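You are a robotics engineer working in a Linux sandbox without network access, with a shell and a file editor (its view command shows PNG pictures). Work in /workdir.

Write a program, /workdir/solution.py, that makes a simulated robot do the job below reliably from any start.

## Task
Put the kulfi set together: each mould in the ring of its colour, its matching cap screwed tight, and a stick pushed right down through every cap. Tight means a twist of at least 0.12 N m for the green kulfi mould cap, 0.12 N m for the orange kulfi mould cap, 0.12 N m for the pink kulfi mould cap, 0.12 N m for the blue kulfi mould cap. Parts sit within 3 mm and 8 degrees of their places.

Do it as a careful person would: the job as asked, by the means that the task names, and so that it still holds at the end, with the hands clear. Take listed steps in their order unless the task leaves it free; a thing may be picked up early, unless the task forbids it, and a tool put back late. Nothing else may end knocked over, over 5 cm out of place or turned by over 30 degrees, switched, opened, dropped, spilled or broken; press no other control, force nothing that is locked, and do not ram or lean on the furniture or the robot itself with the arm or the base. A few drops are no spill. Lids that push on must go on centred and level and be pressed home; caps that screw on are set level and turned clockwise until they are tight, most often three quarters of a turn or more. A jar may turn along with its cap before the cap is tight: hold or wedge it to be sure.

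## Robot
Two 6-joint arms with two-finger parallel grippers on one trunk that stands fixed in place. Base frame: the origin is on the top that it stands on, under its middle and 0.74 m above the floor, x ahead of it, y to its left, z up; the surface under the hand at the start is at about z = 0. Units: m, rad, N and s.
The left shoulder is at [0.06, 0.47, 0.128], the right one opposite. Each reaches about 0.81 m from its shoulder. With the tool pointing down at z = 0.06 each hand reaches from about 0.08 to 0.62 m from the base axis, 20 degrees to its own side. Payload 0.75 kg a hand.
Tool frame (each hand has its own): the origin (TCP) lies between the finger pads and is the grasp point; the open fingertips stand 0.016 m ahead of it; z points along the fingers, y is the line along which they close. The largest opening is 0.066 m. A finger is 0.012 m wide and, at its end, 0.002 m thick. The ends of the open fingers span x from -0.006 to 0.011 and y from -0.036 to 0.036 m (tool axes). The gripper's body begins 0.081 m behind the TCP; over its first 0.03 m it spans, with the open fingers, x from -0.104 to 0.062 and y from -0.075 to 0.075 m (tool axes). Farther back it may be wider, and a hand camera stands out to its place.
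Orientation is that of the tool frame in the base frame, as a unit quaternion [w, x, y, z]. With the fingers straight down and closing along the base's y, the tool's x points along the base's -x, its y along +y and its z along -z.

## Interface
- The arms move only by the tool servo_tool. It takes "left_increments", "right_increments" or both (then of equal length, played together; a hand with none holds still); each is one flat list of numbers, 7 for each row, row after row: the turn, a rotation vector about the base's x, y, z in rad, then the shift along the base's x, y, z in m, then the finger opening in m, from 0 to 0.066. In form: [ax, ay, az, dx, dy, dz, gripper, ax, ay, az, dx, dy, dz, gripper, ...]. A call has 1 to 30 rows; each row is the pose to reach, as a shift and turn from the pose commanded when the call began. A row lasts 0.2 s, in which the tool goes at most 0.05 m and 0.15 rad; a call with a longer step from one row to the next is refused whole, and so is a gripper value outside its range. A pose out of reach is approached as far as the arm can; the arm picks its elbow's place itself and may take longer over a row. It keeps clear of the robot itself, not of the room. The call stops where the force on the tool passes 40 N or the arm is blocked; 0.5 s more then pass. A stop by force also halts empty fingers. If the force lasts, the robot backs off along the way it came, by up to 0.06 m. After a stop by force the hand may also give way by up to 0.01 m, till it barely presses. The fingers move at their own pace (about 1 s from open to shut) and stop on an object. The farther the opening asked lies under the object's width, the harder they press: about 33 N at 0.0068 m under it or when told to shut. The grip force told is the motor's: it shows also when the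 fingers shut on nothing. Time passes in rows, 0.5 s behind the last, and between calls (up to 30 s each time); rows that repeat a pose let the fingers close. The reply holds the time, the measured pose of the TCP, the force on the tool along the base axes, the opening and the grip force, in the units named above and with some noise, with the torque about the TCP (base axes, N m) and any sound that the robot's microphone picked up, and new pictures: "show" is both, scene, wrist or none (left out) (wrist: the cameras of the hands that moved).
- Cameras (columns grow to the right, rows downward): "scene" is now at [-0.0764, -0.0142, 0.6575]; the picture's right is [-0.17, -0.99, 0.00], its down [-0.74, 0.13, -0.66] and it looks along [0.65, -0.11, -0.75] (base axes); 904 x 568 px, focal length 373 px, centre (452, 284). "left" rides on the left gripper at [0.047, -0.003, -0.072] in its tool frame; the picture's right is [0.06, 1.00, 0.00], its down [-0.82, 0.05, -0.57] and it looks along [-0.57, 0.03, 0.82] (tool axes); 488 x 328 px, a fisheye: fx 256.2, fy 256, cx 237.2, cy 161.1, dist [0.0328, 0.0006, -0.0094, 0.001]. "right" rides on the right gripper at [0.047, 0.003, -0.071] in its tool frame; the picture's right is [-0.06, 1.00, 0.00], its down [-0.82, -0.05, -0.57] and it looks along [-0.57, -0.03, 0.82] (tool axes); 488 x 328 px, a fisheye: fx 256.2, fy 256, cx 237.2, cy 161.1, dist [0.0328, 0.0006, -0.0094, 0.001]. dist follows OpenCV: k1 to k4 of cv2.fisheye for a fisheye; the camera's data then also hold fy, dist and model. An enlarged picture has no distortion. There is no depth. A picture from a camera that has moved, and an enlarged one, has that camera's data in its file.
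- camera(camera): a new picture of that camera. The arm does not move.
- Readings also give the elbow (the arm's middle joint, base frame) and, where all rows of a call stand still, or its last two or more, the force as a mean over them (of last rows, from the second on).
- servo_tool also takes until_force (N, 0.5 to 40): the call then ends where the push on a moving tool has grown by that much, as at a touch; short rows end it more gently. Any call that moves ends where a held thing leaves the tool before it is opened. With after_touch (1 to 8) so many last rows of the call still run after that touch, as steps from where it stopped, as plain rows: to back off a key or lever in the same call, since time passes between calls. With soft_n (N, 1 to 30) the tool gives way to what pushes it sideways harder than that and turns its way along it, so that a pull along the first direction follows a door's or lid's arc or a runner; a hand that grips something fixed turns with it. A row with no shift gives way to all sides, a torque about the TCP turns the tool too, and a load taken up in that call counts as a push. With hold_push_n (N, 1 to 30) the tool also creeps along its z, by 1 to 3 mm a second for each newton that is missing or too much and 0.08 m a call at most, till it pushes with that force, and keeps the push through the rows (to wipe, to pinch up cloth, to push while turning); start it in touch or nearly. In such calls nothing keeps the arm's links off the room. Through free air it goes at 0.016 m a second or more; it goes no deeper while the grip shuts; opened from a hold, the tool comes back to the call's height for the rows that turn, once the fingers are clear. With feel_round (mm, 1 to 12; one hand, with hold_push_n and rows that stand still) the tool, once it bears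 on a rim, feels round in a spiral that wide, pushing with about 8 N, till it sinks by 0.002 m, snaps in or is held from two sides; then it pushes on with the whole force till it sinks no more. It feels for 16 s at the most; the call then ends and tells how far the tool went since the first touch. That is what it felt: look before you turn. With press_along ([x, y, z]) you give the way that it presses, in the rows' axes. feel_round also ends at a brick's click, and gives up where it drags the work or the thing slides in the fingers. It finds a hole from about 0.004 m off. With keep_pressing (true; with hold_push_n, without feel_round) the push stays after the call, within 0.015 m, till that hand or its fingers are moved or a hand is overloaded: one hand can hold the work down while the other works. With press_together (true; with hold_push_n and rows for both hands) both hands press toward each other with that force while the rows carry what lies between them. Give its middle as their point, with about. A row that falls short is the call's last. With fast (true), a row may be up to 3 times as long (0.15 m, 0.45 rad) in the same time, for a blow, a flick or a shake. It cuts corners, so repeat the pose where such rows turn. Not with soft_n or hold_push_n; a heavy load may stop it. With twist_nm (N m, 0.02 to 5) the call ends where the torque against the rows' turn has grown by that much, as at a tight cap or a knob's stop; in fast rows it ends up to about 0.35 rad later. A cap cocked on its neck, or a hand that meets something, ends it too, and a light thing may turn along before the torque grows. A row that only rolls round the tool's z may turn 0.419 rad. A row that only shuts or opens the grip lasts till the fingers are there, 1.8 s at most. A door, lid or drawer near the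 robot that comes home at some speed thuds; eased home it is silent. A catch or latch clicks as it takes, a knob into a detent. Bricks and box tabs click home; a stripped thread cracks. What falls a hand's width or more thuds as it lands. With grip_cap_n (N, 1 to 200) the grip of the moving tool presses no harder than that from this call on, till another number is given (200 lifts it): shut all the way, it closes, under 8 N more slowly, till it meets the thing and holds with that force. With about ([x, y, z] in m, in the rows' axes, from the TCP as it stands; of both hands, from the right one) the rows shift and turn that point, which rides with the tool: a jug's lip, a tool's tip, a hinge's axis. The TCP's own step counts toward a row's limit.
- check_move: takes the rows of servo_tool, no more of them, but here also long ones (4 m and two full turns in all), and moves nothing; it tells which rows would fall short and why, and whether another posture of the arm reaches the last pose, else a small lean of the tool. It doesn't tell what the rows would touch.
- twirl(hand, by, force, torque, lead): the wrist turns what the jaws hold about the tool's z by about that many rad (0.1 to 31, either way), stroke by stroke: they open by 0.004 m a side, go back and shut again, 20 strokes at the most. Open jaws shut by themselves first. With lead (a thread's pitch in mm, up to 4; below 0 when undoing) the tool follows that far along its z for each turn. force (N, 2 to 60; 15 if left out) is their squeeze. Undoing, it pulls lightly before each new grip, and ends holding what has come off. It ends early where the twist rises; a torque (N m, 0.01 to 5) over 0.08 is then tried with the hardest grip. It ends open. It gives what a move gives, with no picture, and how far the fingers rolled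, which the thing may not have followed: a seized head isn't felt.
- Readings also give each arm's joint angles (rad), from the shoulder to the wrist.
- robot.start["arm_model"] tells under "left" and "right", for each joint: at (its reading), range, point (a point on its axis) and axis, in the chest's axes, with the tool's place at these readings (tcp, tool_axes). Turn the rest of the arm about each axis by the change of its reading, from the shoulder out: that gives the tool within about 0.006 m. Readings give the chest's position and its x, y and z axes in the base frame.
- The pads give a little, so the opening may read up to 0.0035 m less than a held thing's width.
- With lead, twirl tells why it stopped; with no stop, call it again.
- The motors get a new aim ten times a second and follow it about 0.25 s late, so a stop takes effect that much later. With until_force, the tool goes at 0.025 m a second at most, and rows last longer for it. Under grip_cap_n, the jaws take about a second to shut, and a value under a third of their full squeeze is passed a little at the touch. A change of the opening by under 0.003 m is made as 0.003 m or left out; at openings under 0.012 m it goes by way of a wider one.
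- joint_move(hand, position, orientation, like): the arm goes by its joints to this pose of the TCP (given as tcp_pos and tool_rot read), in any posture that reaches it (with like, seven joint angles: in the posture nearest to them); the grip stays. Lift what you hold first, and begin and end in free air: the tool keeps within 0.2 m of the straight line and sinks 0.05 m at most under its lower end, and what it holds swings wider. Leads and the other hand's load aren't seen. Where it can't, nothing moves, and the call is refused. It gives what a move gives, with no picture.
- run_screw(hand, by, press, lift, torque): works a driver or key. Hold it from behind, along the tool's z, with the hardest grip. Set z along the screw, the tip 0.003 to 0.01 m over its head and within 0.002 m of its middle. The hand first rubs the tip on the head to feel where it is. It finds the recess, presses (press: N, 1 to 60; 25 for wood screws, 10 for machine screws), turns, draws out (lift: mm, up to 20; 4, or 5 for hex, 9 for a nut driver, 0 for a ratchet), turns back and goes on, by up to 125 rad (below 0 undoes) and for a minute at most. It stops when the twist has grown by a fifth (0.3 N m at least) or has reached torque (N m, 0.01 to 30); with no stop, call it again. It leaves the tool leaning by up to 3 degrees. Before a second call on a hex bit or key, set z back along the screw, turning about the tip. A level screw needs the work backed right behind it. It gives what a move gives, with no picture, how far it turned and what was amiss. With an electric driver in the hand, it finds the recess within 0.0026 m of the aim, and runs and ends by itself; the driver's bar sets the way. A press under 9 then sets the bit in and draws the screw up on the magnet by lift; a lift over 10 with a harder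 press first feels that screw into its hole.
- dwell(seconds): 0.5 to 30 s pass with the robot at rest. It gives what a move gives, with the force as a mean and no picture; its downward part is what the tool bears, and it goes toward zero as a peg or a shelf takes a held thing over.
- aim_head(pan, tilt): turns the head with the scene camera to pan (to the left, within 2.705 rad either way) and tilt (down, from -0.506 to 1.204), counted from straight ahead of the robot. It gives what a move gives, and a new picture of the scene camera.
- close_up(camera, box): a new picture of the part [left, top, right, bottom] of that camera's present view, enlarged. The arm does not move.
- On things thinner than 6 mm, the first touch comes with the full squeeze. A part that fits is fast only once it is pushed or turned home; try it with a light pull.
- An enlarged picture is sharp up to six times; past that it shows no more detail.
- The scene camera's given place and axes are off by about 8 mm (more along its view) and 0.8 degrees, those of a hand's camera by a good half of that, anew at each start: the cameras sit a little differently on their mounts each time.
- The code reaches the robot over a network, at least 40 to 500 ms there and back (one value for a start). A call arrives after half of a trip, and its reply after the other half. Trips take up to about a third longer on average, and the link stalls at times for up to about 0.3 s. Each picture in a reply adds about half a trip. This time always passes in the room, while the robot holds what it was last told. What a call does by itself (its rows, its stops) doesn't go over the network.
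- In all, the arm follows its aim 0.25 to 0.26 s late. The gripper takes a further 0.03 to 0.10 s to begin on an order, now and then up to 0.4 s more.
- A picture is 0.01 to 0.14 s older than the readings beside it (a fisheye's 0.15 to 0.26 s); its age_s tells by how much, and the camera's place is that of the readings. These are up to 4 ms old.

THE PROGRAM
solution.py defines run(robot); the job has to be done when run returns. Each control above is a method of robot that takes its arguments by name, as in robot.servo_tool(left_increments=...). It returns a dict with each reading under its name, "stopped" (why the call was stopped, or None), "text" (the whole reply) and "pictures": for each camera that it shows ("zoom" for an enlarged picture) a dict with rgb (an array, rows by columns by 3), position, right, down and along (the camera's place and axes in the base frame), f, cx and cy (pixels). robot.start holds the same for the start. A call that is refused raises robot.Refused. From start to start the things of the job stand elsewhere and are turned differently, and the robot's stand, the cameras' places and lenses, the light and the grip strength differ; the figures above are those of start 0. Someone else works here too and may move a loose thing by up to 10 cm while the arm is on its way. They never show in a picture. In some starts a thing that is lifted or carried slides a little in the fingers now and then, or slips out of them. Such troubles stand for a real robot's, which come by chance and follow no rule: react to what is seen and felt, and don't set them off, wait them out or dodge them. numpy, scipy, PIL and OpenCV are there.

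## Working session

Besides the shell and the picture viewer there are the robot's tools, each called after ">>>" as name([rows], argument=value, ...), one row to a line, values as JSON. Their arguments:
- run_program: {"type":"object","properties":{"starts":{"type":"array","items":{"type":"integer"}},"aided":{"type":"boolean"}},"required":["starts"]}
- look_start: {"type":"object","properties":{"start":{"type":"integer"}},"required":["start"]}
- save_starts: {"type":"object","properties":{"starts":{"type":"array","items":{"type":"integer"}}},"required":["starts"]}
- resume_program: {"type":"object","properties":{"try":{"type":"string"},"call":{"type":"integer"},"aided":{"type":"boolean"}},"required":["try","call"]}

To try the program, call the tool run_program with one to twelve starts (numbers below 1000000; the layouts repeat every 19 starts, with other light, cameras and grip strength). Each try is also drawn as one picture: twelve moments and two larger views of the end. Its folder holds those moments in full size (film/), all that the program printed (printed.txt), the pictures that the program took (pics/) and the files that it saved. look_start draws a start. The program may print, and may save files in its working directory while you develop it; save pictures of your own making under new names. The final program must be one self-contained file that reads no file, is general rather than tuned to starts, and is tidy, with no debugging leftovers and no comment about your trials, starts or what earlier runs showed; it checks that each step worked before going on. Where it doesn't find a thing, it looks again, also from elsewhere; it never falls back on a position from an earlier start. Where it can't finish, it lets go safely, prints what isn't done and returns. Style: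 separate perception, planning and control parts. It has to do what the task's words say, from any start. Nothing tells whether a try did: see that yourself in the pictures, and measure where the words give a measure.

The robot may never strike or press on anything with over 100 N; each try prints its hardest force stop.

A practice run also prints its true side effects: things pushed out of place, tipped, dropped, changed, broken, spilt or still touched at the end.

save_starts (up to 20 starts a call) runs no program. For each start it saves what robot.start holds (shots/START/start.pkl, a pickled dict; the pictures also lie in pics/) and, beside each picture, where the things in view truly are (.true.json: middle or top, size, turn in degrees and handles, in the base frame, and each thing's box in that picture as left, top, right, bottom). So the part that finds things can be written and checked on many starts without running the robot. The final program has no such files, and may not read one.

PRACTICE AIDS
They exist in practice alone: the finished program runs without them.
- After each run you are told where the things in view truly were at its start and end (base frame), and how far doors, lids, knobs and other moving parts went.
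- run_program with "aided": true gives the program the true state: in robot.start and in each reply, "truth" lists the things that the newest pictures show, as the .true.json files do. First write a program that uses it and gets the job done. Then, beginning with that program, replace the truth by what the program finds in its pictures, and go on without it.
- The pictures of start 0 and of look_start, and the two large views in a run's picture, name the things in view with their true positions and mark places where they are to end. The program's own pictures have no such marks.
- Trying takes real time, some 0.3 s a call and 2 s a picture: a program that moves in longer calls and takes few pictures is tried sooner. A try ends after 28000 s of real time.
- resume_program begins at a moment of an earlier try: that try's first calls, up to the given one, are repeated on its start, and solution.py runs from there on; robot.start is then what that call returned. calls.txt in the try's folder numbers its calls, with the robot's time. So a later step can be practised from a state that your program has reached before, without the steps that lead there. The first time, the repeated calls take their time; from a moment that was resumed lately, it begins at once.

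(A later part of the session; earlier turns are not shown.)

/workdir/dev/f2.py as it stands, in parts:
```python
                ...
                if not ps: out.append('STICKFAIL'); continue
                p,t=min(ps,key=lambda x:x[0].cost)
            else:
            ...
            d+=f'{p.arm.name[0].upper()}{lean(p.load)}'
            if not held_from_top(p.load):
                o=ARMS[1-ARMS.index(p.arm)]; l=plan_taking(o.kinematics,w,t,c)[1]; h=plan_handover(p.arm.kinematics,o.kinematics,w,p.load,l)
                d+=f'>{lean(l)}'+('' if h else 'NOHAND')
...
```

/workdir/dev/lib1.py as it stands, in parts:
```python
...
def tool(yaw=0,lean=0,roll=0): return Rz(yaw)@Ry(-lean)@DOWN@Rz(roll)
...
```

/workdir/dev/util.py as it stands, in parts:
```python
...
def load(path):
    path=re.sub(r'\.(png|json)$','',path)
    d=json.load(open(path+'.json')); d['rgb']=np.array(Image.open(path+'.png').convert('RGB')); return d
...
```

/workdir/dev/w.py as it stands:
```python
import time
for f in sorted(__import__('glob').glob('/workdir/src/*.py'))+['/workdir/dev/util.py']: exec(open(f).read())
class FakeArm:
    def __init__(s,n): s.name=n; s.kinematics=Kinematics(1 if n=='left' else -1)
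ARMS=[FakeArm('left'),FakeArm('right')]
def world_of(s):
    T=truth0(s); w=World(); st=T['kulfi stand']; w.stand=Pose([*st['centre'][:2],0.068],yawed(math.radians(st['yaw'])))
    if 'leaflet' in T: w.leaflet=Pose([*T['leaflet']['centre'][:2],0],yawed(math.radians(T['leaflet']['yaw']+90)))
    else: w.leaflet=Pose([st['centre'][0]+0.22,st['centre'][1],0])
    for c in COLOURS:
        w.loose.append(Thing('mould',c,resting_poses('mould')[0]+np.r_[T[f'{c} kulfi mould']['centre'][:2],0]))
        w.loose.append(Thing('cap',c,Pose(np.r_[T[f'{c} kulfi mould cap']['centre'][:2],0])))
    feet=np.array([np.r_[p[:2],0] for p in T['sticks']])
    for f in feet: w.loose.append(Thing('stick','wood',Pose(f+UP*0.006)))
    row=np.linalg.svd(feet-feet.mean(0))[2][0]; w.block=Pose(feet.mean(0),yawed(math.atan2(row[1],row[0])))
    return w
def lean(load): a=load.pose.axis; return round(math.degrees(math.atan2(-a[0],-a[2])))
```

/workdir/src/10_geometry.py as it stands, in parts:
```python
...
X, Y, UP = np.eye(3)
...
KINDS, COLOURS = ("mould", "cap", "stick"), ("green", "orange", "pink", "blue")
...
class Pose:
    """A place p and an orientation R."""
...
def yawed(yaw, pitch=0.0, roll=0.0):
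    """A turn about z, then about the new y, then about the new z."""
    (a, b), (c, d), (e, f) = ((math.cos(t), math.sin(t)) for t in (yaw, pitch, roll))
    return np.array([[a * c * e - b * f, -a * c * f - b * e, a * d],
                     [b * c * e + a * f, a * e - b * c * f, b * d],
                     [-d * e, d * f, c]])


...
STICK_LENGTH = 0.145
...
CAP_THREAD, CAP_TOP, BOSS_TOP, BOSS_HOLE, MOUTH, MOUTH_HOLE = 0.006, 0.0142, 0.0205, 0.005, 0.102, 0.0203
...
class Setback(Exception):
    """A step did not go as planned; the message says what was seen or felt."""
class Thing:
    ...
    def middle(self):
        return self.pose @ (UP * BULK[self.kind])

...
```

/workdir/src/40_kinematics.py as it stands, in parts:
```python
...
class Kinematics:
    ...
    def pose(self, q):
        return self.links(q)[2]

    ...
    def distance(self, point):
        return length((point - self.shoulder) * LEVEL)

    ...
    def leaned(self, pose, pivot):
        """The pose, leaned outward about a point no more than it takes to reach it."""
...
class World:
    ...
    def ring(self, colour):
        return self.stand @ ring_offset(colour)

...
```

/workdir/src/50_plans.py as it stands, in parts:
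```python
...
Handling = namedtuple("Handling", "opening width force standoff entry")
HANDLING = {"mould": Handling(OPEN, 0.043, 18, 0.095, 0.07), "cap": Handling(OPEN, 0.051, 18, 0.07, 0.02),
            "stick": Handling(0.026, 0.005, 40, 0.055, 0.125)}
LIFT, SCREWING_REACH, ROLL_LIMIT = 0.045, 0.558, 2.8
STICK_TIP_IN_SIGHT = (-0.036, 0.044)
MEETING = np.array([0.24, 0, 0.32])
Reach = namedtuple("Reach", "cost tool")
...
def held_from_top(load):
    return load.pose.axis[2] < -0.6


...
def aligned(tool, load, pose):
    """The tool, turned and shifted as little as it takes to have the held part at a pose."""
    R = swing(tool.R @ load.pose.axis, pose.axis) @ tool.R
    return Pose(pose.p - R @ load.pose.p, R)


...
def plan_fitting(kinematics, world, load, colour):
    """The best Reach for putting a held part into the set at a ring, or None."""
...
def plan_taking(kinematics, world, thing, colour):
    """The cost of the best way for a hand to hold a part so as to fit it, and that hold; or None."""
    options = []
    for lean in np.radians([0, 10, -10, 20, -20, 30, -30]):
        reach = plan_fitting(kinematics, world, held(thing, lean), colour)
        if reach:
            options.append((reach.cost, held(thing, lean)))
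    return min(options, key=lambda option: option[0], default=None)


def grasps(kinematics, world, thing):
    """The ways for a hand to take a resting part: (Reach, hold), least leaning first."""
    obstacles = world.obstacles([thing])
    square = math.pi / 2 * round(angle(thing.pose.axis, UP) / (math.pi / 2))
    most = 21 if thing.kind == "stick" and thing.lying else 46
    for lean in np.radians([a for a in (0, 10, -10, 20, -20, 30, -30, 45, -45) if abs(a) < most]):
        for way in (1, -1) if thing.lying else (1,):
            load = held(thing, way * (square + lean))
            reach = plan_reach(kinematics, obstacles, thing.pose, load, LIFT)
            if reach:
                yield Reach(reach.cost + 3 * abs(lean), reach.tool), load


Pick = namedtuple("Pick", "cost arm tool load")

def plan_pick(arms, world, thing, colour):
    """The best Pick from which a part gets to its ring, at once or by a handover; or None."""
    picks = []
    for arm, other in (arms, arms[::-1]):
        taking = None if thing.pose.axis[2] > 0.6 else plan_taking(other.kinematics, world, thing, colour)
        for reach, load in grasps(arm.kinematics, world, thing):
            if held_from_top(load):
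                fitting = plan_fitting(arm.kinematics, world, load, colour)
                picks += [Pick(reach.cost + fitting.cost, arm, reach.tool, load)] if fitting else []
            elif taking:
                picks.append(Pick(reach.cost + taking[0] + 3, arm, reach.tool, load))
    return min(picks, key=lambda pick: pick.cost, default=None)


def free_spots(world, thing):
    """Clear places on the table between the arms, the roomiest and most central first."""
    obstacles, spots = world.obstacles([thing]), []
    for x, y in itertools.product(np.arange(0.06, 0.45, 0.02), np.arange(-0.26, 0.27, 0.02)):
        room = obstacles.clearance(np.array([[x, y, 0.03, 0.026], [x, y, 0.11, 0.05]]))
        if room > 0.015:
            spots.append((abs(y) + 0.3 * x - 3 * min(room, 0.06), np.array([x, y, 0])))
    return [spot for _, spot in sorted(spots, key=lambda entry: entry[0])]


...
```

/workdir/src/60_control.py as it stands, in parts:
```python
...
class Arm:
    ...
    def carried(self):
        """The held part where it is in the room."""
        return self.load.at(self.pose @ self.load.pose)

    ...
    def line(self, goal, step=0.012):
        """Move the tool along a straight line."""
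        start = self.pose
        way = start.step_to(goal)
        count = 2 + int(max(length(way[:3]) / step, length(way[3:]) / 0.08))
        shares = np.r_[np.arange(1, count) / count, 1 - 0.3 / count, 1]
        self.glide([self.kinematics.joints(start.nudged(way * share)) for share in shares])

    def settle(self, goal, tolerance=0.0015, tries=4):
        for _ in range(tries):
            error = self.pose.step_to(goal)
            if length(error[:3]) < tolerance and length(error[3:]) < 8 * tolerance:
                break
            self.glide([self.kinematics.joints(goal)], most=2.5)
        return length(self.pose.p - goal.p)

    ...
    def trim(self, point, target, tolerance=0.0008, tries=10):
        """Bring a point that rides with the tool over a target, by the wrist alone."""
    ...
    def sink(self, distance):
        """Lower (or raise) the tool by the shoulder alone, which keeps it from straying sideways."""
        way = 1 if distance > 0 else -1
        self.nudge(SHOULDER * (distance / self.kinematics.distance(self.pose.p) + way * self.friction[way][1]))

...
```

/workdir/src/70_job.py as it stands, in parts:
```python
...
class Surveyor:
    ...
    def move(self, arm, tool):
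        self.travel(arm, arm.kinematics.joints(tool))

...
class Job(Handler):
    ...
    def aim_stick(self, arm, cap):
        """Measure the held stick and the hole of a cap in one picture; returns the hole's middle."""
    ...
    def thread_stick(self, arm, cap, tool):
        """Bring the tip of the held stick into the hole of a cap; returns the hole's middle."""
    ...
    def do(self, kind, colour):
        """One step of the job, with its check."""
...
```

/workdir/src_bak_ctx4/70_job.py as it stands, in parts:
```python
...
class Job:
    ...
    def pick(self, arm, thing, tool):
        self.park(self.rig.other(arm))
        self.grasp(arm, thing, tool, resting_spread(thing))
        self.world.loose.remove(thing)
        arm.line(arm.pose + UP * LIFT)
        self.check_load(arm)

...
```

```bash
cd /workdir && cat src/70* src/90*
```

```text
# ======================================================================================
# The job: getting about and finding things
# ======================================================================================


class Surveyor:
    """Keeps the picture of the table up to date and moves the arms through it."""

    HEAD_PANS, HEAD_TILT = (-0.08, 0.5, -0.65), 0.97

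    def __init__(self, robot):
        self.rig, self.world = Rig(robot), World()
        self.arms = list(self.rig.arms.values())

    def travel(self, arm, joints):
        other = self.rig.other(arm)
        arm.travel(joints, self.world.obstacles(table=True, balls=arm_balls(other.kinematics, other.joints, other.balls)))

    def move(self, arm, tool):
        self.travel(arm, arm.kinematics.joints(tool))

    def park(self, arm):
        if np.abs(arm.joints - arm.kinematics.rest()).max() > 0.15:
            self.travel(arm, arm.kinematics.rest())

    def head_views(self):
        """Views of the table from the head, each another way, for as long as more are asked for."""
        for pan in self.HEAD_PANS:
            self.rig.aim_head(pan, self.HEAD_TILT)
            yield self.rig.look("scene")

    def hand_views(self):
        for arm in self.arms:
            for q in plan_search(arm.kinematics, self.world):
                self.travel(arm, q)
                yield self.rig.look(arm.name)
            self.park(arm)

    def stand_view(self):
        self.rig.aim_head(self.HEAD_PANS[0], self.HEAD_TILT)
        corners = np.array(list(itertools.product((-0.17, 0.17), (-0.05, 0.05), (-0.03, 0.1))))
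        return self.rig.look("scene", self.world.stand @ corners)

    def prepare(self):
        for arm in self.arms:
            arm.glide([np.r_[arm.joints[0], arm.kinematics.rest()[1:]]])
            self.park(arm)
        self.search_stand()
        self.search_parts(self.head_views())
        self.calibrate()

    def search_stand(self):
        stand = next(filter(None, map(find_stand, self.head_views())), None)
        if not stand:
            raise Setback("the stand is nowhere to be seen")
        self.world.move_stand(stand)

    def calibrate(self):
        """Let all three cameras see the stand, and so learn where the hands truly are."""
        rig, world, hands = self.rig, self.world, {}

        def sight(camera, view, joints=None):
            rough = Fit([view], stand_parts(), world.stand, spread(0.015, 0.008, 0.03, 0.1), 0.03)
            fit = Fit([view], stand_parts(), rough.pose, spread(0.02, 0.02, 0.1, 0.1), 0.005)
            return [Sighting(camera, view, fit, joints)] if fit.support > 0.4 else []

        sightings = sight("scene", self.stand_view())
        for arm in self.arms:
            views = []
            for q in plan_calibration(arm.kinematics, world):
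                self.travel(arm, q)
                views.append(rig.look(arm.name))
                sightings += sight(arm.name, views[-1], arm.kinematics.joints(arm.reading))
            self.park(arm)
            hands[arm.name] = arm.kinematics, arm.mount, views[0].rays(find_fingertips(views)) @ views[0].pose.R
        world.stand, rig.scene_mount, found = calibrate(sightings, world.stand, stated_pose(rig.lenses["scene"]), hands)
        for arm in self.arms:
            arm.offsets, arm.mount = found[arm.name]

    def track_stand(self):
        """Note where the stand is now; returns the view of it."""
        for _ in range(2):
            view = self.stand_view()
            fit = Fit([view], stand_parts(), self.world.stand, spread(0.01, 1e-4, 1e-4, 0.05), 0.008)
            if fit.support > 0.35:
                self.world.move_stand(fit.pose)
                return view
            self.search_stand()
        raise Setback("the stand is not clearly seen")

    def is_home(self, view, kind, colour):
        thing = self.world.fitted[kind, colour]
        misfit = find_misfit(view, thing.at(self.world.home(kind, colour)))
        return bool(misfit) and length(misfit[0]) < 0.005 and misfit[1] < 0.12

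    def survey(self):
        """With the arms out of the way, check the set and find all that is not in it."""
        world = self.world
        for arm in self.arms:
            self.park(arm)
        view = self.track_stand()
        for kind, colour in list(world.done):
            covered = kind == "mould" and ("cap", colour) in world.fitted
            if not covered and not self.is_home(view, kind, colour):
                world.done.remove((kind, colour))
        self.search_parts(itertools.chain(self.head_views(), self.hand_views()))
        for arm in self.arms:
            self.park(arm)

    def search_parts(self, views):
        """Look through views until all parts are accounted for."""
        world, loads = self.world, [arm for arm in self.arms if arm.load]
        world.loose, block = [], None
        for index, view in enumerate(views):
            if index == 0 or not world.leaflet:
                world.leaflet = find_leaflet(view, world.stand) or world.leaflet
            known = [*world.fitted.values(), *(arm.carried for arm in loads)]
            known += [Thing("ring", colour, Pose(world.ring(colour)), RING) for colour in COLOURS]
            block = block or find_block(view)
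            world.block = block or world.block
            found = find_standing_sticks(view, block) if block else []
            found += find_lying_sticks(view, known + found + world.loose)
            found += [thing for colour in COLOURS for thing in find_loose(view, colour, known)]
            for thing in found:
                if not (world.leaflet and behind_leaflet(world.leaflet, view.pose.p, thing.middle)):
                    world.add(thing)
            if len(world.loose) + len(world.done) + len(loads) >= len(KINDS) * len(COLOURS):
                break


# ======================================================================================
# The job: handling the parts
# ======================================================================================


class Handler(Surveyor):
    """Picks parts up, passes them on and puts them down."""

    def check_load(self, arm, view=None):
        """Measure how the held part sits in the hand; it may have slid."""
        view, load = view or self.rig.look(arm.name), arm.load
        if not arm.grips(load):
            raise Setback(f"the {load} has slipped out of the hand")
        pivot = (load.pose.inverse() @ (UP * 0.005))[2]
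        for scale in (1, 3):
            loose = np.array([0.003 * scale, 0.001, 0.004 * scale, 0.015, 0.08 * scale, 0.015])
            seen = confirm([view], arm.carried, loose, 0.008 * scale, pivot, arm.pose.R)
            if seen:
                load.pose = arm.pose.inverse() @ seen
                return
        raise Setback(f"the {load} is not in the hand as it was")

    def grasp(self, arm, thing, tool, loose):
        """Close in on a part along the tool's axis, correcting by sight, and grip it."""
        handling = HANDLING[thing.kind]
        arm.grip(handling.opening)
        self.move(arm, backed(tool, handling.standoff))
        for still_to_go in (0.45 * handling.standoff, 0):
            seen = confirm([self.rig.look(arm.name)], thing, loose, 0.012)
            if not seen:
                raise Setback(f"the {thing} is not where it was")
            tool, thing.pose = seen @ thing.pose.inverse() @ tool, seen
            arm.line(backed(tool, still_to_go))
        arm.settle(tool, 0.002)
        load = thing.at(arm.pose.inverse() @ thing.pose)
        arm.grip(0, handling.force)
        if not arm.grips(thing):
            raise Setback(f"the fingers missed the {thing}")
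        load.pose.p[1] -= load.middle[1]
        arm.load = load

    def release(self, arm):
        """Let go and back off."""
        handling, arm.load = HANDLING[arm.load.kind], None
        arm.grip(handling.opening)
        arm.retreat(-arm.pose.axis * handling.standoff)

    def pick_up(self, kind, colour):
        world = self.world
        things = [thing for thing in world.loose if thing.serves(kind, colour)]
        if not things:
            raise Setback(f"no {kind} for the {colour} ring is to be seen")
        for planner in (plan_pick, plan_relay_pick):
            picks = [(pick, thing) for thing in things for pick in [planner(self.arms, world, thing, colour)] if pick]
            if picks:
                break
        else:
            raise Setback(f"there is no way to get the {things[0]} to its ring")
        (_, arm, tool, _), thing = min(picks, key=lambda entry: entry[0].cost)
        self.park(self.rig.other(arm))
        self.grasp(arm, thing, tool, resting_spread(thing))
        world.loose.remove(thing)
        arm.line(arm.pose + UP * LIFT)
        self.check_load(arm)

    def put_down(self, arm, rest):
        reach = plan_reach(arm.kinematics, self.world.obstacles(), rest, arm.load, LIFT)
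        self.move(arm, reach.tool + UP * LIFT)
        self.check_load(arm)
        tool = aligned(reach.tool, arm.load, rest)
        arm.line(tool)
        arm.settle(tool, 0.002)
        self.world.loose.append(arm.load.at(rest))
        self.release(arm)

    def let_go(self, arm):
        """Open the hand low over a clear place, however the part sits in it."""
        tool = plan_letting_go(arm.kinematics, self.world, arm.balls)
        if not tool:
            raise Setback(f"there is no room to put the {arm.load} down")
        self.park(self.rig.other(arm))
        self.move(arm, tool + UP * LIFT)
        arm.line(tool)
        self.release(arm)

    def hand_over(self, giver, taken):
        taker = self.rig.other(giver)
        tools = plan_handover(giver.kinematics, taker.kinematics, self.world, giver.load, taken)
        if not tools:
            return False
        self.move(giver, tools[0])
        self.check_load(giver)
        thing = giver.carried
        self.grasp(taker, thing, aligned(tools[1], taken, thing.pose), spread(0.004, 0.004, 0.02, 0.02))
        self.release(giver)
        self.check_load(taker)
        self.park(giver)
        return True

    def pass_on(self, arm, colour):
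        """Hand over, or else put down, a part that can't be fitted as it is held."""
        load = arm.load
        if load.kind == "stick" and held_from_top(load):
            load.pose = load.pose @ Pose(UP * STICK_LENGTH, yawed(0, math.pi))
        taking = not held_from_top(load) and plan_taking(self.rig.other(arm).kinematics, self.world, load, colour)
        if taking and self.hand_over(arm, taking[1]):
            return
        relay = plan_relay(self.arms, arm, self.world, load, [load], colour)
        if relay:
            self.put_down(arm, relay[1])
        else:
            self.let_go(arm)
            self.survey()

    def fetch(self, kind, colour):
        """Get a part into a hand that can fit it at the ring of this colour: that arm and its Reach."""
        for _ in range(8):
            arm = next((arm for arm in self.arms if arm.load), None)
            if not arm:
                self.pick_up(kind, colour)
            elif not arm.load.serves(kind, colour):
                self.let_go(arm)
                self.survey()
            else:
                reach = plan_fitting(arm.kinematics, self.world, arm.load, colour)
                if reach:
                    self.park(self.rig.other(arm))
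                    return arm, reach
                self.pass_on(arm, colour)
        raise Setback(f"the {kind} does not get to the {colour} ring")

    def withdraw(self):
        """After a setback, bring both hands clear, keeping hold only of what is seen to be held."""
        self.rig.call("dwell", seconds=1.0)
        for arm in sorted(self.arms, key=lambda arm: bool(arm.load)):
            if arm.load and not arm.grips(arm.load):
                arm.load = None
            if not arm.load and arm.opening == 0:
                arm.grip(min(arm.gap + 0.02, OPEN))
            if np.abs(arm.joints - arm.kinematics.rest()).max() > 0.15:
                arm.retreat(UP * 0.07 if arm.load else -arm.pose.axis * 0.05)
                arm.fix_aim()
                self.park(arm)
        for arm in self.arms:
            if arm.load:
                try:
                    self.check_load(arm)
                except Setback:
                    self.let_go(arm)


# ======================================================================================
# The job: putting the set together
# ======================================================================================


class Job(Handler):
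    TRIES = 6
    LIGHT_PRESS, FIRM_PRESS, TWISTS = 14, 32, (0.16, 0.16, 0.15, 0.14, 0.13)

    def sight_ring(self, view, colour):
        """How far from its known place a ring is, as a hand's camera sees it."""
        shift = confirm_ring(view, self.world.stand, colour)
        if shift is None:
            raise Setback("the stand is not where it was")
        return shift

    def nearest_arm(self, point):
        arm = min(self.arms, key=lambda arm: arm.kinematics.distance(point))
        self.park(self.rig.other(arm))
        return arm

    def drag_stand(self, colour, pull):
        """Slide the stand a little, with the shut fingers in one of its empty rings."""
        ring = self.world.ring(colour)
        arm = self.nearest_arm(ring)

        def tips_at(point):
            return arm.kinematics.leaned(arm.kinematics.facing(point + UP * FINGERTIP), point)

        self.move(arm, plan_look(arm.kinematics, ring, 0, (0, 0, 0.1)))
        ring = ring + self.sight_ring(self.rig.look(arm.name), colour)
        arm.grip(0, 10)
        arm.line(tips_at(ring + UP * 0.015))
        arm.settle(tips_at(ring + UP * 0.012), 0.003)
        ring = ring - UP * 0.012
        for point in (ring, ring + pull + unit(pull) * RING_SLACK, ring + pull, ring + pull + UP * 0.05):
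            arm.line(tips_at(point), 0.006)
        arm.grip(OPEN)
        self.park(arm)

    def bring_within_reach(self):
        """Slide the stand if a ring is too far from both arms for screwing a cap on there."""
        for _ in range(4):
            drag = plan_drag(self.arms, self.world)
            if not drag or any(arm.load for arm in self.arms):
                break
            self.drag_stand(*drag)
            self.survey()

    def seat_mould(self, colour):
        world, entry = self.world, HANDLING["mould"].entry
        arm, reach = self.fetch("mould", colour)
        self.move(arm, reach.tool + UP * entry)
        view = self.rig.look(arm.name)
        self.check_load(arm, view)
        tool = aligned(reach.tool, arm.load, world.home("mould", colour) + self.sight_ring(view, colour))
        arm.line(tool + UP * (entry - 0.005))
        arm.line(tool + UP * 0.015)
        arm.settle(tool + UP * 0.012)
        arm.line(tool + UP * 0.001)
        if length(arm.pose.p - tool.p) > 0.007:
            raise Setback(f"the {arm.load} does not go down into its ring")
        world.fitted["mould", colour] = arm.load.at(world.home("mould", colour))
        self.release(arm)

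    def start_cap(self, colour):
        """Set a cap level on its mould's neck and give it the first turns."""
        arm, _ = self.fetch("cap", colour)
        kinematics, mouth = arm.kinematics, self.world.home("mould", colour) @ (UP * MOUTH)
        self.move(arm, plan_look(kinematics, mouth, -ROLL_LIMIT, (0.025, 0, 0.12)))
        view = self.rig.look(arm.name)
        self.check_load(arm, view)
        if not plan_fitting(kinematics, self.world, arm.load, colour):
            raise Setback(f"the {arm.load} has tipped in the fingers")
        mouth = find_opening(view, mouth + self.sight_ring(view, colour), MOUTH_HOLE)
        if mouth is None:
            raise Setback(f"the mouth of the {colour} mould is not in its place")

        def above(height):
            tool = kinematics.facing(mouth + UP * height, 0, -ROLL_LIMIT)
            return kinematics.leaned(tool + -(tool.R @ arm.load.pose.p), tool.p)

        arm.line(above(0.011))
        arm.settle(above(0.007))
        if arm.trim(arm.load.pose.p, mouth) > 0.002 or not arm.grips(arm.load):
            raise Setback(f"the {arm.load} does not come over its mould")
        arm.sink(arm.carried.pose.p[2] - mouth[2] + 0.008)
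        cap = self.world.fitted["cap", colour] = arm.load.at(Pose(mouth - UP * 0.008))
        try:
            arm.roll(ROLL_LIMIT)
            arm.press(0)
        finally:
            arm.load = None
            arm.grip(OPEN)
        self.twist_cap(arm, cap, self.LIGHT_PRESS)
        cap.pose = cap.pose + -UP * 0.0025
        self.twist_cap(arm, cap, self.FIRM_PRESS)

    def twist_cap(self, arm, cap, force, twist=None):
        """Press the fingertips on a cap's top and turn it clockwise; tells whether it took the twist.

        The press holds the mould against the stand, so that it does not just turn along.
        """
        kinematics, top = arm.kinematics, cap.pose @ (UP * CAP_TOP)

        def hover():
            return kinematics.leaned(kinematics.facing(top + UP * (FINGERTIP + 0.009), 0, arm.joints[5]), top)

        arm.line(hover())
        arm.fix_aim()
        if arm.settle(hover(), 0.003) > 0.006:
            raise Setback(f"the hand does not come clear of the {cap}")
        arm.opening = 0.036
        arm.roll(-ROLL_LIMIT)
        arm.trim(UP * FINGERTIP, top, 0.001)
        arm.sink((arm.pose @ (UP * FINGERTIP) - top)[2] + 0.003)
        arm.press(force)
        if abs((arm.pose @ (UP * FINGERTIP) - top)[2]) > 0.008:
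            raise Setback(f"the top of the {cap} is not felt where it should be")
        try:
            arm.roll(ROLL_LIMIT, **({"twist_nm": twist} if twist else {}))
        except Stopped as stop:
            if "torque" not in str(stop):
                raise
            return True
        arm.press(0)
        return False

    def tighten_cap(self, colour):
        cap = self.world.fitted["cap", colour]
        arm = min(self.arms, key=lambda arm: length(arm.pose.p - cap.middle))
        if length(arm.pose.p - cap.middle) > 0.05:
            arm = self.nearest_arm(cap.middle)
            self.move(arm, plan_look(arm.kinematics, cap.middle, 0, (0, 0, 0.08)))
            cap.pose = Pose(self.sight_hole(self.rig.look(arm.name), cap) - UP * BOSS_TOP)
        tight = any(self.twist_cap(arm, cap, self.FIRM_PRESS, twist) for twist in self.TWISTS)
        arm.retreat(UP * 0.06)
        arm.fix_aim()
        if not tight:
            raise Setback(f"the {cap} does not get tight")

    def sight_hole(self, view, cap):
        hole = find_opening(view, cap.pose @ (UP * BOSS_TOP), BOSS_HOLE, 0.008)
        if hole is None:
            raise Setback(f"the {cap} is not where it was")
        return hole

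    def aim_stick(self, arm, cap):
        """Measure the held stick and the hole of a cap in one picture; returns the hole's middle."""
        view = self.rig.look(arm.name, np.r_[cap.pose @ rim_points(CAP), arm.carried.pose @ rim_points(STICK)])
        self.check_load(arm, view)
        stick = find_stick_ends(view, arm.carried)
        if not stick:
            raise Setback("the stick is not in the hand as it was")
        arm.load.pose = arm.pose.inverse() @ stick
        if not plan_fitting(arm.kinematics, self.world, arm.load, cap.colour):
            raise Setback("the stick has tipped in the fingers")
        return self.sight_hole(view, cap)

    def thread_stick(self, arm, cap, tool):
        """Bring the tip of the held stick into the hole of a cap; returns the hole's middle."""
        aside = tool.R[:, 1] * 0.012 + UP * 0.016
        self.move(arm, aligned(tool, arm.load, Pose(cap.pose @ (UP * BOSS_TOP) + aside)))
        hole = self.aim_stick(arm, cap)
        for _ in range(4):
            arm.line(aligned(tool, arm.load, Pose(hole + aside)))
            hole = self.aim_stick(arm, cap)
            over = aligned(tool, arm.load, Pose(hole))
            arm.line(over + UP * 0.014)
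            arm.settle(over + UP * 0.01, 0.002)
            arm.trim(arm.load.pose.p, hole, 0.001)
            arm.sink(arm.carried.pose.p[2] - hole[2] + 0.013)
            if arm.carried.pose.p[2] < hole[2] - 0.006:
                return hole
            arm.sink(-0.018)
        raise Setback(f"the stick does not go into the {cap}")

    def insert_stick(self, colour):
        world = self.world
        arm, reach = self.fetch("stick", colour)
        cap = world.fitted["cap", colour]
        hole = self.thread_stick(arm, cap, reach.tool)
        world.fitted["stick", colour] = arm.load.at(world.home("stick", colour))
        depth = HOME_HEIGHT["cap"] + BOSS_TOP - HOME_HEIGHT["stick"]
        try:
            for share in (0.3, 0.65, 0.96):
                arm.line(aligned(reach.tool, arm.load, Pose(hole - UP * depth * share)), 0.008)
            arm.sink(arm.carried.pose.p[2] - hole[2] + depth + 0.008)
            arm.press(0)
        finally:
            self.release(arm)

    def do(self, kind, colour):
        """One step of the job, with its check."""
        world = self.world
        self.bring_within_reach()
        if (kind, colour) not in world.fitted:
            {"mould": self.seat_mould, "cap": self.start_cap, "stick": self.insert_stick}[kind](colour)
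        if kind == "cap":
            self.tighten_cap(colour)
        for arm in self.arms:
            self.park(arm)
        if not self.is_home(self.track_stand(), kind, colour):
            raise Setback(f"the {world.fitted[kind, colour]} is not seen to be home")
        world.done.add((kind, colour))

    def undone(self):
        return [step for step in itertools.product(KINDS, COLOURS) if step not in self.world.done]

    def next_step(self, tries):
        for kind, colour in self.undone():
            ready = all((earlier, colour) in self.world.fitted for earlier in KINDS[:KINDS.index(kind)])
            if ready and tries[kind, colour] < self.TRIES:
                return kind, colour
        return None

    def work(self):
        """Do the steps in their order; after a setback, and at the end, look at everything afresh."""
        tries, surveyed = Counter(), False
        for _ in range(len(KINDS) * len(COLOURS) * self.TRIES):
            try:
                if not surveyed:
                    self.withdraw()
                    self.survey()
                step, surveyed = self.next_step(tries), False
                if not step:
                    return
                tries[step] += 1
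                self.do(*step)
                surveyed = bool(self.next_step(tries))
            except Setback as setback:
                print(f"Setback: {setback}")

    def finish(self):
        """Put down whatever is still held and take the hands away."""
        self.withdraw()
        for arm in self.arms:
            if arm.load:
                self.let_go(arm)
            self.park(arm)


def run(robot):
    job = Job(robot)
    for stages in ((job.prepare, job.work), (job.finish,)):
        try:
            for stage in stages:
                stage()
        except Setback as setback:
            print(f"Stopped: {setback}")
    for kind, colour in job.undone():
        print(f"Not done: the {kind} at the {colour} ring")
    if not job.undone():
        print("The kulfi set is put together")
```

```bash
cd /workdir && python - <<'E'
import re
p='src/50_plans.py'; s=open(p).read()
s=s.replace('''"stick": Handling(0.026, 0.005, 40, 0.055, 0.125)}''','''"stick": Handling(0.026, 0.005, 40, 0.055, 0.095)}''')
s=s.replace('''STICK_TIP_IN_SIGHT = (-0.036, 0.044)
''','''LEANS = np.radians([0, 10, -10, 17, -17, 24, -24, 32, -32, 45, -45])
STICK_TIP_IN_SIGHT = (-0.03, 0.048)
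''')
s=s.replace('''    for lean in np.radians([0, 10, -10, 20, -20, 30, -30]):
        reach = plan_fitting''','''    for lean in LEANS[np.abs(LEANS) < 0.6]:
        reach = plan_fitting''')
s=s.replace('''    most = 21 if thing.kind == "stick" and thing.lying else 46
    for lean in np.radians([a for a in (0, 10, -10, 20, -20, 30, -30, 45, -45) if abs(a) < most]):
''','''    for lean in LEANS[np.abs(LEANS) < (0.35 if thing.kind == "stick" else 0.8)]:
''')
open(p,'w').write(s)
p='src/70_job.py'; s=open(p).read()
old=s[s.index('    def thread_stick'):s.index('    def insert_stick')]
new='''    def thread_stick(self, arm, cap, tool):
        """Bring the tip of the held stick into the hole of a cap; returns the hole's middle."""
        def tip_at(point):
            return arm.kinematics.leaned(aligned(tool, arm.load, Pose(point)), point)

        aside = tool.R[:, 1] * 0.012 + tool.R[:, 0] * 0.25 * arm.load.pose.p[0] + UP * 0.016
        self.move(arm, tip_at(cap.pose @ (UP * BOSS_TOP) + aside))
        hole = self.aim_stick(arm, cap)
        for _ in range(4):
            arm.line(tip_at(hole + aside))
            hole = self.aim_stick(arm, cap)
            arm.line(tip_at(hole + UP * 0.014))
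            arm.settle(tip_at(hole + UP * 0.01), 0.002)
            arm.trim(arm.load.pose.p, hole, 0.001)
            arm.sink(arm.carried.pose.p[2] - hole[2] + 0.013)
            if arm.carried.pose.p[2] < hole[2] - 0.006:
                return hole
            arm.sink(-0.018)
        raise Setback(f"the stick does not go into the {cap}")

'''
s=s.replace(old,new)
open(p,'w').write(s)
E
(python dev/f2.py 0 1 2 3 4 5 6 7 8 9 > /tmp/a.txt &  python dev/f2.py 10 11 12 13 14 15 16 17 18 > /tmp/b.txt; wait); cat /tmp/a.txt /tmp/b.txt
```

```text
0 [0.408, 0.475, 0.537, 0.472] gs:R0[0.3] os:R0[0.3] ps:L10[1.6] bs:L10[1.2] 5
1 [0.417, 0.495, 0.504, 0.455] gs:R0[0.2] os:R0[0.3] ps:L10[2.1] STICKFAIL 4
2 [0.493, 0.55, 0.511, 0.445] gs:L0[0.3] os:L17[2.4] ps:R10[1.3] bs:R0[1.0] 4
3 [0.5, 0.558, 0.504, 0.438] gs:L0[1.0] os:L17[2.3] ps:R0[1.1] bs:R0[0.0] 3
4 [0.52, 0.543, 0.498, 0.462] gs:L10[1.3] os:R10[2.2] ps:R0[0.6] bs:R0[0.0] 5
5 [0.426, 0.487, 0.495, 0.421] gs:L0[0.4] os:L0[0.4] ps:R10[1.4] bs:R17[2.1] 4
6 drag orange [-0.028 -0.023] moved [-0.026 -0.024 -0.044] [0.322, 0.397, 0.474, 0.552] gs:R0[0.4] os:R0[0.4] ps:R0[0.4] bs:R17[2.1] 4
7 [0.499, 0.539, 0.473, 0.412] gs:L10[1.3] os:R10[1.9] ps:R0[0.5] bs:R0[0.0] 3
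8 drag green [-0.059  0.01 ] moved [-0.027  0.004  0.271] [0.552, 0.55, 0.488, 0.432] gs:L17[2.4] os:R17[2.1] ps:R0[0.4] bs:R0[0.0] 4
9 [0.553, 0.49, 0.422, 0.359] gs:R17[2.3] os:R0[0.4] ps:R0[0.4] bs:R0[0.0] 3
10 [0.524, 0.456, 0.39, 0.331] gs:L10[1.3] os:R0[0.3] ps:R0[0.3] bs:R0[0.0] 5
11 [0.551, 0.497, 0.427, 0.362] gs:L17[2.2] os:R0[0.4] ps:R0[0.4] bs:R0[0.0] 3
12 [0.398, 0.47, 0.47, 0.398] gs:L0[0.4] os:L0[0.9] ps:R0[0.9] bs:R0[0.1] 5
13 [0.484, 0.523, 0.469, 0.425] gs:L0[0.4] os:R10[1.2] ps:R0[0.3] bs:R0[0.0] 4
14 drag green [-0.013  0.015] moved [-0.005  0.014  0.065] [0.554, 0.527, 0.462, 0.403] gs:L17[2.1] os:R10[1.4] ps:R0[0.4] bs:R0[0.0] 5
15 [0.502, 0.481, 0.413, 0.35] gs:L17[2.1] os:R0[0.4] ps:R0[0.4] bs:R0[0.0] 3
16 [0.508, 0.549, 0.482, 0.419] gs:L10[1.4] os:R17[2.1] ps:R0[0.2] bs:R0[0.0] 3
17 [0.528, 0.559, 0.488, 0.42] gs:L10[1.3] os:R17[2.2] ps:R0[0.3] bs:R0[0.0] 3
18 [0.468, 0.498, 0.426, 0.356] gs:L0[0.5] os:R0[0.2] ps:R0[0.3] bs:R0[0.0] 5
```

```bash
cd /workdir && cat > dev/f4.py <<'E'
exec(open('/workdir/dev/w.py').read())
for s in range(19):
    w=world_of(s)
    print(s,'rings',[(round(ARMS[0].kinematics.distance(w.ring(c)),2),round(ARMS[1].kinematics.distance(w.ring(c)),2)) for c in COLOURS],'sticks',[(round(ARMS[0].kinematics.distance(t.pose.p),2),round(ARMS[1].kinematics.distance(t.pose.p),2)) for t in w.loose if t.kind=='stick'])
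E
python dev/f4.py
```

```text
0 rings [(0.68, 0.41), (0.61, 0.48), (0.54, 0.55), (0.47, 0.62)] sticks [(0.49, 0.49), (0.55, 0.42), (0.52, 0.45), (0.57, 0.38)]
1 rings [(0.62, 0.42), (0.56, 0.5), (0.5, 0.57), (0.45, 0.65)] sticks [(0.57, 0.38), (0.54, 0.42), (0.61, 0.34), (0.51, 0.45)]
2 rings [(0.49, 0.65), (0.55, 0.58), (0.61, 0.51), (0.68, 0.44)] sticks [(0.45, 0.54), (0.51, 0.46), (0.42, 0.57), (0.48, 0.5)]
3 rings [(0.5, 0.65), (0.56, 0.57), (0.62, 0.5), (0.69, 0.44)] sticks [(0.53, 0.48), (0.62, 0.38), (0.59, 0.41), (0.56, 0.45)]
4 rings [(0.52, 0.59), (0.6, 0.54), (0.67, 0.5), (0.75, 0.46)] sticks [(0.58, 0.42), (0.47, 0.51), (0.5, 0.47), (0.54, 0.44)]
5 rings [(0.43, 0.65), (0.49, 0.57), (0.55, 0.5), (0.62, 0.42)] sticks [(0.41, 0.55), (0.45, 0.52), (0.48, 0.48), (0.38, 0.59)]
6 rings [(0.76, 0.36), (0.7, 0.43), (0.65, 0.51), (0.61, 0.59)] sticks [(0.55, 0.42), (0.52, 0.46), (0.62, 0.35), (0.58, 0.39)]
7 rings [(0.5, 0.61), (0.56, 0.54), (0.63, 0.47), (0.71, 0.41)] sticks [(0.61, 0.39), (0.57, 0.42), (0.64, 0.36), (0.54, 0.45)]
8 rings [(0.6, 0.64), (0.64, 0.57), (0.69, 0.5), (0.75, 0.43)] sticks [(0.54, 0.45), (0.57, 0.42), (0.5, 0.53), (0.52, 0.49)]
9 rings [(0.55, 0.56), (0.62, 0.49), (0.68, 0.42), (0.75, 0.36)] sticks [(0.64, 0.36), (0.74, 0.26), (0.67, 0.33), (0.71, 0.3)]
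10 rings [(0.52, 0.53), (0.6, 0.46), (0.67, 0.39), (0.75, 0.33)] sticks [(0.62, 0.36), (0.55, 0.42), (0.52, 0.46), (0.59, 0.39)]
11 rings [(0.55, 0.57), (0.61, 0.5), (0.68, 0.43), (0.75, 0.36)] sticks [(0.61, 0.35), (0.54, 0.42), (0.5, 0.46), (0.57, 0.39)]
12 rings [(0.4, 0.62), (0.47, 0.54), (0.54, 0.47), (0.62, 0.4)] sticks [(0.52, 0.43), (0.45, 0.5), (0.48, 0.47), (0.41, 0.54)]
13 rings [(0.48, 0.58), (0.56, 0.52), (0.64, 0.47), (0.72, 0.42)] sticks [(0.48, 0.49), (0.51, 0.46), (0.54, 0.42), (0.57, 0.38)]
14 rings [(0.57, 0.59), (0.63, 0.52), (0.7, 0.45), (0.76, 0.39)] sticks [(0.54, 0.45), (0.47, 0.51), (0.58, 0.42), (0.5, 0.48)]
15 rings [(0.5, 0.55), (0.57, 0.48), (0.65, 0.41), (0.72, 0.35)] sticks [(0.68, 0.27), (0.61, 0.34), (0.65, 0.3), (0.58, 0.38)]
16 rings [(0.51, 0.62), (0.57, 0.55), (0.64, 0.48), (0.71, 0.42)] sticks [(0.62, 0.38), (0.59, 0.41), (0.65, 0.34), (0.56, 0.45)]
17 rings [(0.53, 0.63), (0.58, 0.56), (0.64, 0.49), (0.71, 0.42)] sticks [(0.56, 0.44), (0.52, 0.47), (0.59, 0.4), (0.63, 0.37)]
18 rings [(0.47, 0.57), (0.54, 0.5), (0.61, 0.43), (0.68, 0.36)] sticks [(0.57, 0.38), (0.54, 0.41), (0.51, 0.45), (0.48, 0.49)]
```

View /workdir/shots/1/pics/000_scene.png

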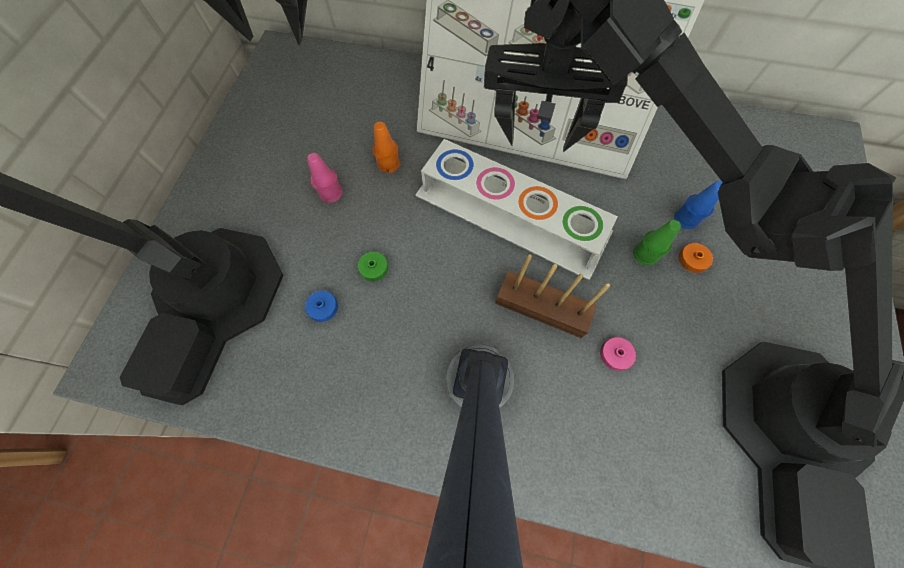

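```bash
cd /workdir && python - <<'E'
p='src/50_plans.py'; s=open(p).read()
old=s[s.index('def plan_pick'):s.index('def free_spots')]
new='''def can_hand_over(load):
    """Whether the top of a held part is free for the other hand; either end of a stick will do."""
    return load.kind == "stick" or not held_from_top(load)


def plan_pick(arms, world, thing, colour):
    """The best Pick from which a part gets to its ring, at once or by a handover; or None."""
    picks = []
    for arm, other in (arms, arms[::-1]):
        taking = plan_taking(other.kinematics, world, thing, colour)
        for reach, load in grasps(arm.kinematics, world, thing):
            fitting = plan_fitting(arm.kinematics, world, load, colour)
            if fitting:
                picks.append(Pick(reach.cost + fitting.cost, arm, reach.tool, load))
            elif taking and can_hand_over(load):
                picks.append(Pick(reach.cost + taking[0] + 4, arm, reach.tool, load))
    return min(picks, key=lambda pick: pick.cost, default=None)


'''
s=s.replace(old,new)
open(p,'w').write(s)
p='src/70_job.py'; s=open(p).read()
s=s.replace('''min(picks, key=lambda entry: entry[0].cost)
        self.park''','''min(picks, key=lambda e: e[0].cost + 10 * e[0].arm.kinematics.distance(e[1].middle))
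        self.park''')
s=s.replace('''taking = not held_from_top(load) and plan_taking''','''taking = can_hand_over(load) and plan_taking''')
open(p,'w').write(s)
p='dev/f2.py'; s=open(p).read()
s=s.replace("min(ps,key=lambda x:x[0].cost)","min(ps,key=lambda e:e[0].cost + 10 * e[0].arm.kinematics.distance(e[1].middle))")
s=s.replace('''            if not held_from_top(p.load):
''','''            if not plan_fitting(p.arm.kinematics,w,p.load,c):
                if kind=='stick': p.load.pose=p.load.pose@Pose(UP * STICK_LENGTH, yawed(0, math.pi))
''')
open(p,'w').write(s)
E
(ALL=1 python dev/f2.py 0 1 2 3 4 5 6 7 8 9 > /tmp/a.txt &  ALL=1 python dev/f2.py 10 11 12 13 14 15 16 17 18 > /tmp/b.txt; wait); cat /tmp/a.txt /tmp/b.txt
```

```text
0 [0.408, 0.475, 0.537, 0.472] gm:relayr180(0.12,0.08)L180>0[5.2] om:L180>0[5.2] pm:L180>10[6.0] bm:R180>0[5.3] gc:relayl0(0.12,0.08)R0[4.1] oc:R0[4.8] pc:R0[5.5] bc:L0[4.7] gs:R0[0.3] os:R0[0.4] ps:L10[1.6] bs:L0[0.0] 26
1 [0.417, 0.495, 0.504, 0.455] gm:R180>24[6.9] om:L180>0[5.2] pm:L180>10[6.1] bm:R180>0[5.2] gc:relayl0(0.14,0.08)R0[4.2] oc:R0[5.0] pc:relayr0(0.14,0.08)L0[5.1] bc:L0[4.5] gs:R0[0.3] os:R0[0.3] ps:L0[0.9] bs:L10[1.2] 23
2 [0.493, 0.55, 0.511, 0.445] gm:R180>0[5.4] om:L180>17[6.6] pm:L180>0[5.2] bm:relayr180(0.10,-0.12)L-170>0[5.7] gc:L0[4.9] oc:relayr10(0.10,0.12)L0[5.5] pc:R0[5.1] bc:relayl10(0.10,-0.12)R0[4.5] gs:L0[0.4] os:L17[2.3] ps:R10[1.3] bs:R0[0.0] 29
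3 [0.5, 0.558, 0.504, 0.438] gm:R170>0[6.4] om:L180>10[6.2] pm:L180>0[5.2] bm:relayr180(0.14,-0.00)L180>0[5.2] gc:L0[5.0] oc:relayr0(0.14,-0.00)L0[5.7] pc:R0[5.1] bc:relayl0(0.14,-0.00)R0[4.5] gs:L0[1.0] os:L17[2.3] ps:R0[1.1] bs:R0[0.0] 34
4 [0.52, 0.543, 0.498, 0.462] gm:R180>0[5.7] om:L180>10[6.0] pm:L180>0[5.2] bm:relayr180(0.10,-0.12)L-170>0[5.8] gc:L0[5.3] oc:R0[5.4] pc:R0[5.0] bc:relayl10(0.10,-0.12)R0[4.6] gs:L10[1.3] os:R10[2.2] ps:R0[0.6] bs:R0[0.0] 27
5 [0.426, 0.487, 0.495, 0.421] gm:R180>0[5.3] om:L180>10[6.0] pm:L180>0[5.2] bm:R180>24[6.9] gc:L0[4.3] oc:relayr0(0.12,-0.10)L0[5.4] pc:R0[5.0] bc:relayl0(0.12,-0.10)R0[4.3] gs:L0[0.5] os:L0[0.4] ps:R0[0.4] bs:R0[0.0] 27
6 drag orange [-0.028 -0.023] moved [-0.026 -0.024 -0.044] [0.322, 0.397, 0.474, 0.552] gm:relayr180(0.28,-0.00)L180>0[5.3] om:L180>0[5.3] pm:L180>0[5.2] bm:R180>24[7.0] gc:relayl0(0.14,0.08)R0[3.2] oc:relayr-10(0.14,0.08)R0[4.0] pc:R0[4.8] bc:relayl0(0.14,0.08)R0[5.5] gs:R0[0.4] os:R0[0.4] ps:R0[0.4] bs:R17[2.1] 38
7 [0.499, 0.539, 0.473, 0.412] gm:R180>0[5.4] om:L180>10[6.3] pm:L180>0[5.2] bm:relayr-170(0.14,0.04)L180>0[5.2] gc:L0[5.0] oc:R0[5.4] pc:R0[4.8] bc:relayl0(0.14,0.06)R0[4.1] gs:L10[1.3] os:R10[1.9] ps:R0[0.5] bs:R0[0.0] 21
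8 drag green [-0.059  0.01 ] moved [-0.027  0.004  0.271] [0.552, 0.55, 0.488, 0.432] gm:R180>10[6.0] om:L180>10[6.1] pm:L180>0[5.2] bm:relayr180(0.14,0.02)L180>0[5.2] gc:L0[5.5] oc:R0[5.5] pc:R0[4.9] bc:relayl0(0.14,0.06)R0[4.3] gs:L17[2.4] os:R17[2.1] ps:R0[0.4] bs:R0[0.0] 25
9 [0.553, 0.49, 0.422, 0.359] gm:R180>10[6.2] om:L180>0[5.2] pm:L180>0[5.2] bm:relayr180(0.16,-0.00)L180>0[5.2] gc:L0[5.5] oc:R0[4.9] pc:R0[4.2] bc:relayl0(0.16,-0.00)R0[3.6] gs:R17[2.3] os:R0[0.4] ps:R0[0.4] bs:R0[0.0] 22
10 [0.524, 0.456, 0.39, 0.331] gm:R180>0[5.3] om:L180>0[5.2] pm:L180>0[5.2] bm:relayr180(0.12,0.06)L180>0[5.3] gc:L0[5.2] oc:R0[5.5] pc:R0[3.9] bc:relayl0(0.14,0.08)R0[3.3] gs:R10[1.3] os:R0[0.3] ps:R0[0.4] bs:R0[0.0] 26
11 [0.551, 0.497, 0.427, 0.362] gm:R180>10[6.1] om:L180>0[5.6] pm:L180>0[5.2] bm:relayr180(0.12,0.08)L180>0[5.3] gc:L0[5.6] oc:R0[5.0] pc:R0[4.3] bc:relayl0(0.12,0.08)R0[3.6] gs:R17[2.7] os:R0[0.4] ps:R0[0.4] bs:R0[0.0] 28
12 [0.398, 0.47, 0.47, 0.398] gm:R180>0[5.3] om:L180>10[6.3] pm:L180>0[5.2] bm:R170>24[8.1] gc:L0[4.1] oc:R0[5.5] pc:R0[4.7] bc:relayl17(0.06,-0.16)R0[4.1] gs:L0[0.4] os:L0[0.9] ps:R0[0.9] bs:R0[0.1] 21
13 [0.484, 0.523, 0.469, 0.425] gm:R180>0[5.3] om:L180>0[5.5] pm:L180>0[5.2] bm:relayr180(0.10,0.08)L180>0[5.3] gc:L0[4.8] oc:R0[5.2] pc:R0[4.7] bc:relayl0(0.10,0.10)R0[4.6] gs:L0[0.4] os:R10[1.2] ps:R0[0.3] bs:R0[0.0] 30
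14 drag green [-0.013  0.015] moved [-0.005  0.014  0.065] [0.554, 0.527, 0.462, 0.403] gm:R180>10[6.1] om:L180>0[5.2] pm:L180>0[5.2] bm:relayr180(0.12,-0.06)L180>0[5.4] gc:L0[5.6] oc:R0[5.3] pc:R0[4.6] bc:relayl0(0.12,-0.06)R0[4.7] gs:L17[2.1] os:R10[1.4] ps:R0[0.4] bs:R0[0.0] 28
15 [0.502, 0.481, 0.413, 0.35] gm:R156>0[7.2] om:L170>0[6.2] pm:L163>0[6.6] bm:relayr-170(0.10,0.12)L180>0[5.2] gc:L0[5.1] oc:R0[4.8] pc:R0[5.0] bc:relayl0(0.16,-0.00)R0[3.5] gs:R17[2.1] os:R0[0.4] ps:R0[0.4] bs:R0[0.0] 31
16 [0.508, 0.549, 0.482, 0.419] gm:R180>0[5.3] om:L180>10[6.8] pm:L180>0[5.2] bm:relayr180(0.14,-0.00)L180>0[5.2] gc:L0[5.1] oc:R0[5.5] pc:R0[6.1] bc:relayl0(0.16,0.04)R0[4.2] gs:L10[1.4] os:R17[2.1] ps:R0[0.2] bs:R0[0.0] 27
17 [0.528, 0.559, 0.488, 0.42] gm:R180>0[5.4] om:L180>10[6.3] pm:L180>0[5.2] bm:relayr180(0.14,0.06)L180>0[5.2] gc:L0[5.3] oc:R0[6.1] pc:R0[6.3] bc:relayl0(0.14,0.06)R0[4.2] gs:L10[1.3] os:R17[2.2] ps:R0[0.3] bs:R0[0.0] 24
18 [0.468, 0.498, 0.426, 0.356] gm:R180>0[5.3] om:L180>0[5.3] pm:L180>0[5.2] bm:relayr-148(0.06,0.20)L180>0[5.2] gc:L0[4.7] oc:R0[5.3] pc:R0[4.4] bc:relayl0(0.10,0.10)R0[3.9] gs:L0[0.5] os:R0[0.5] ps:R0[0.4] bs:R0[0.0] 23
```

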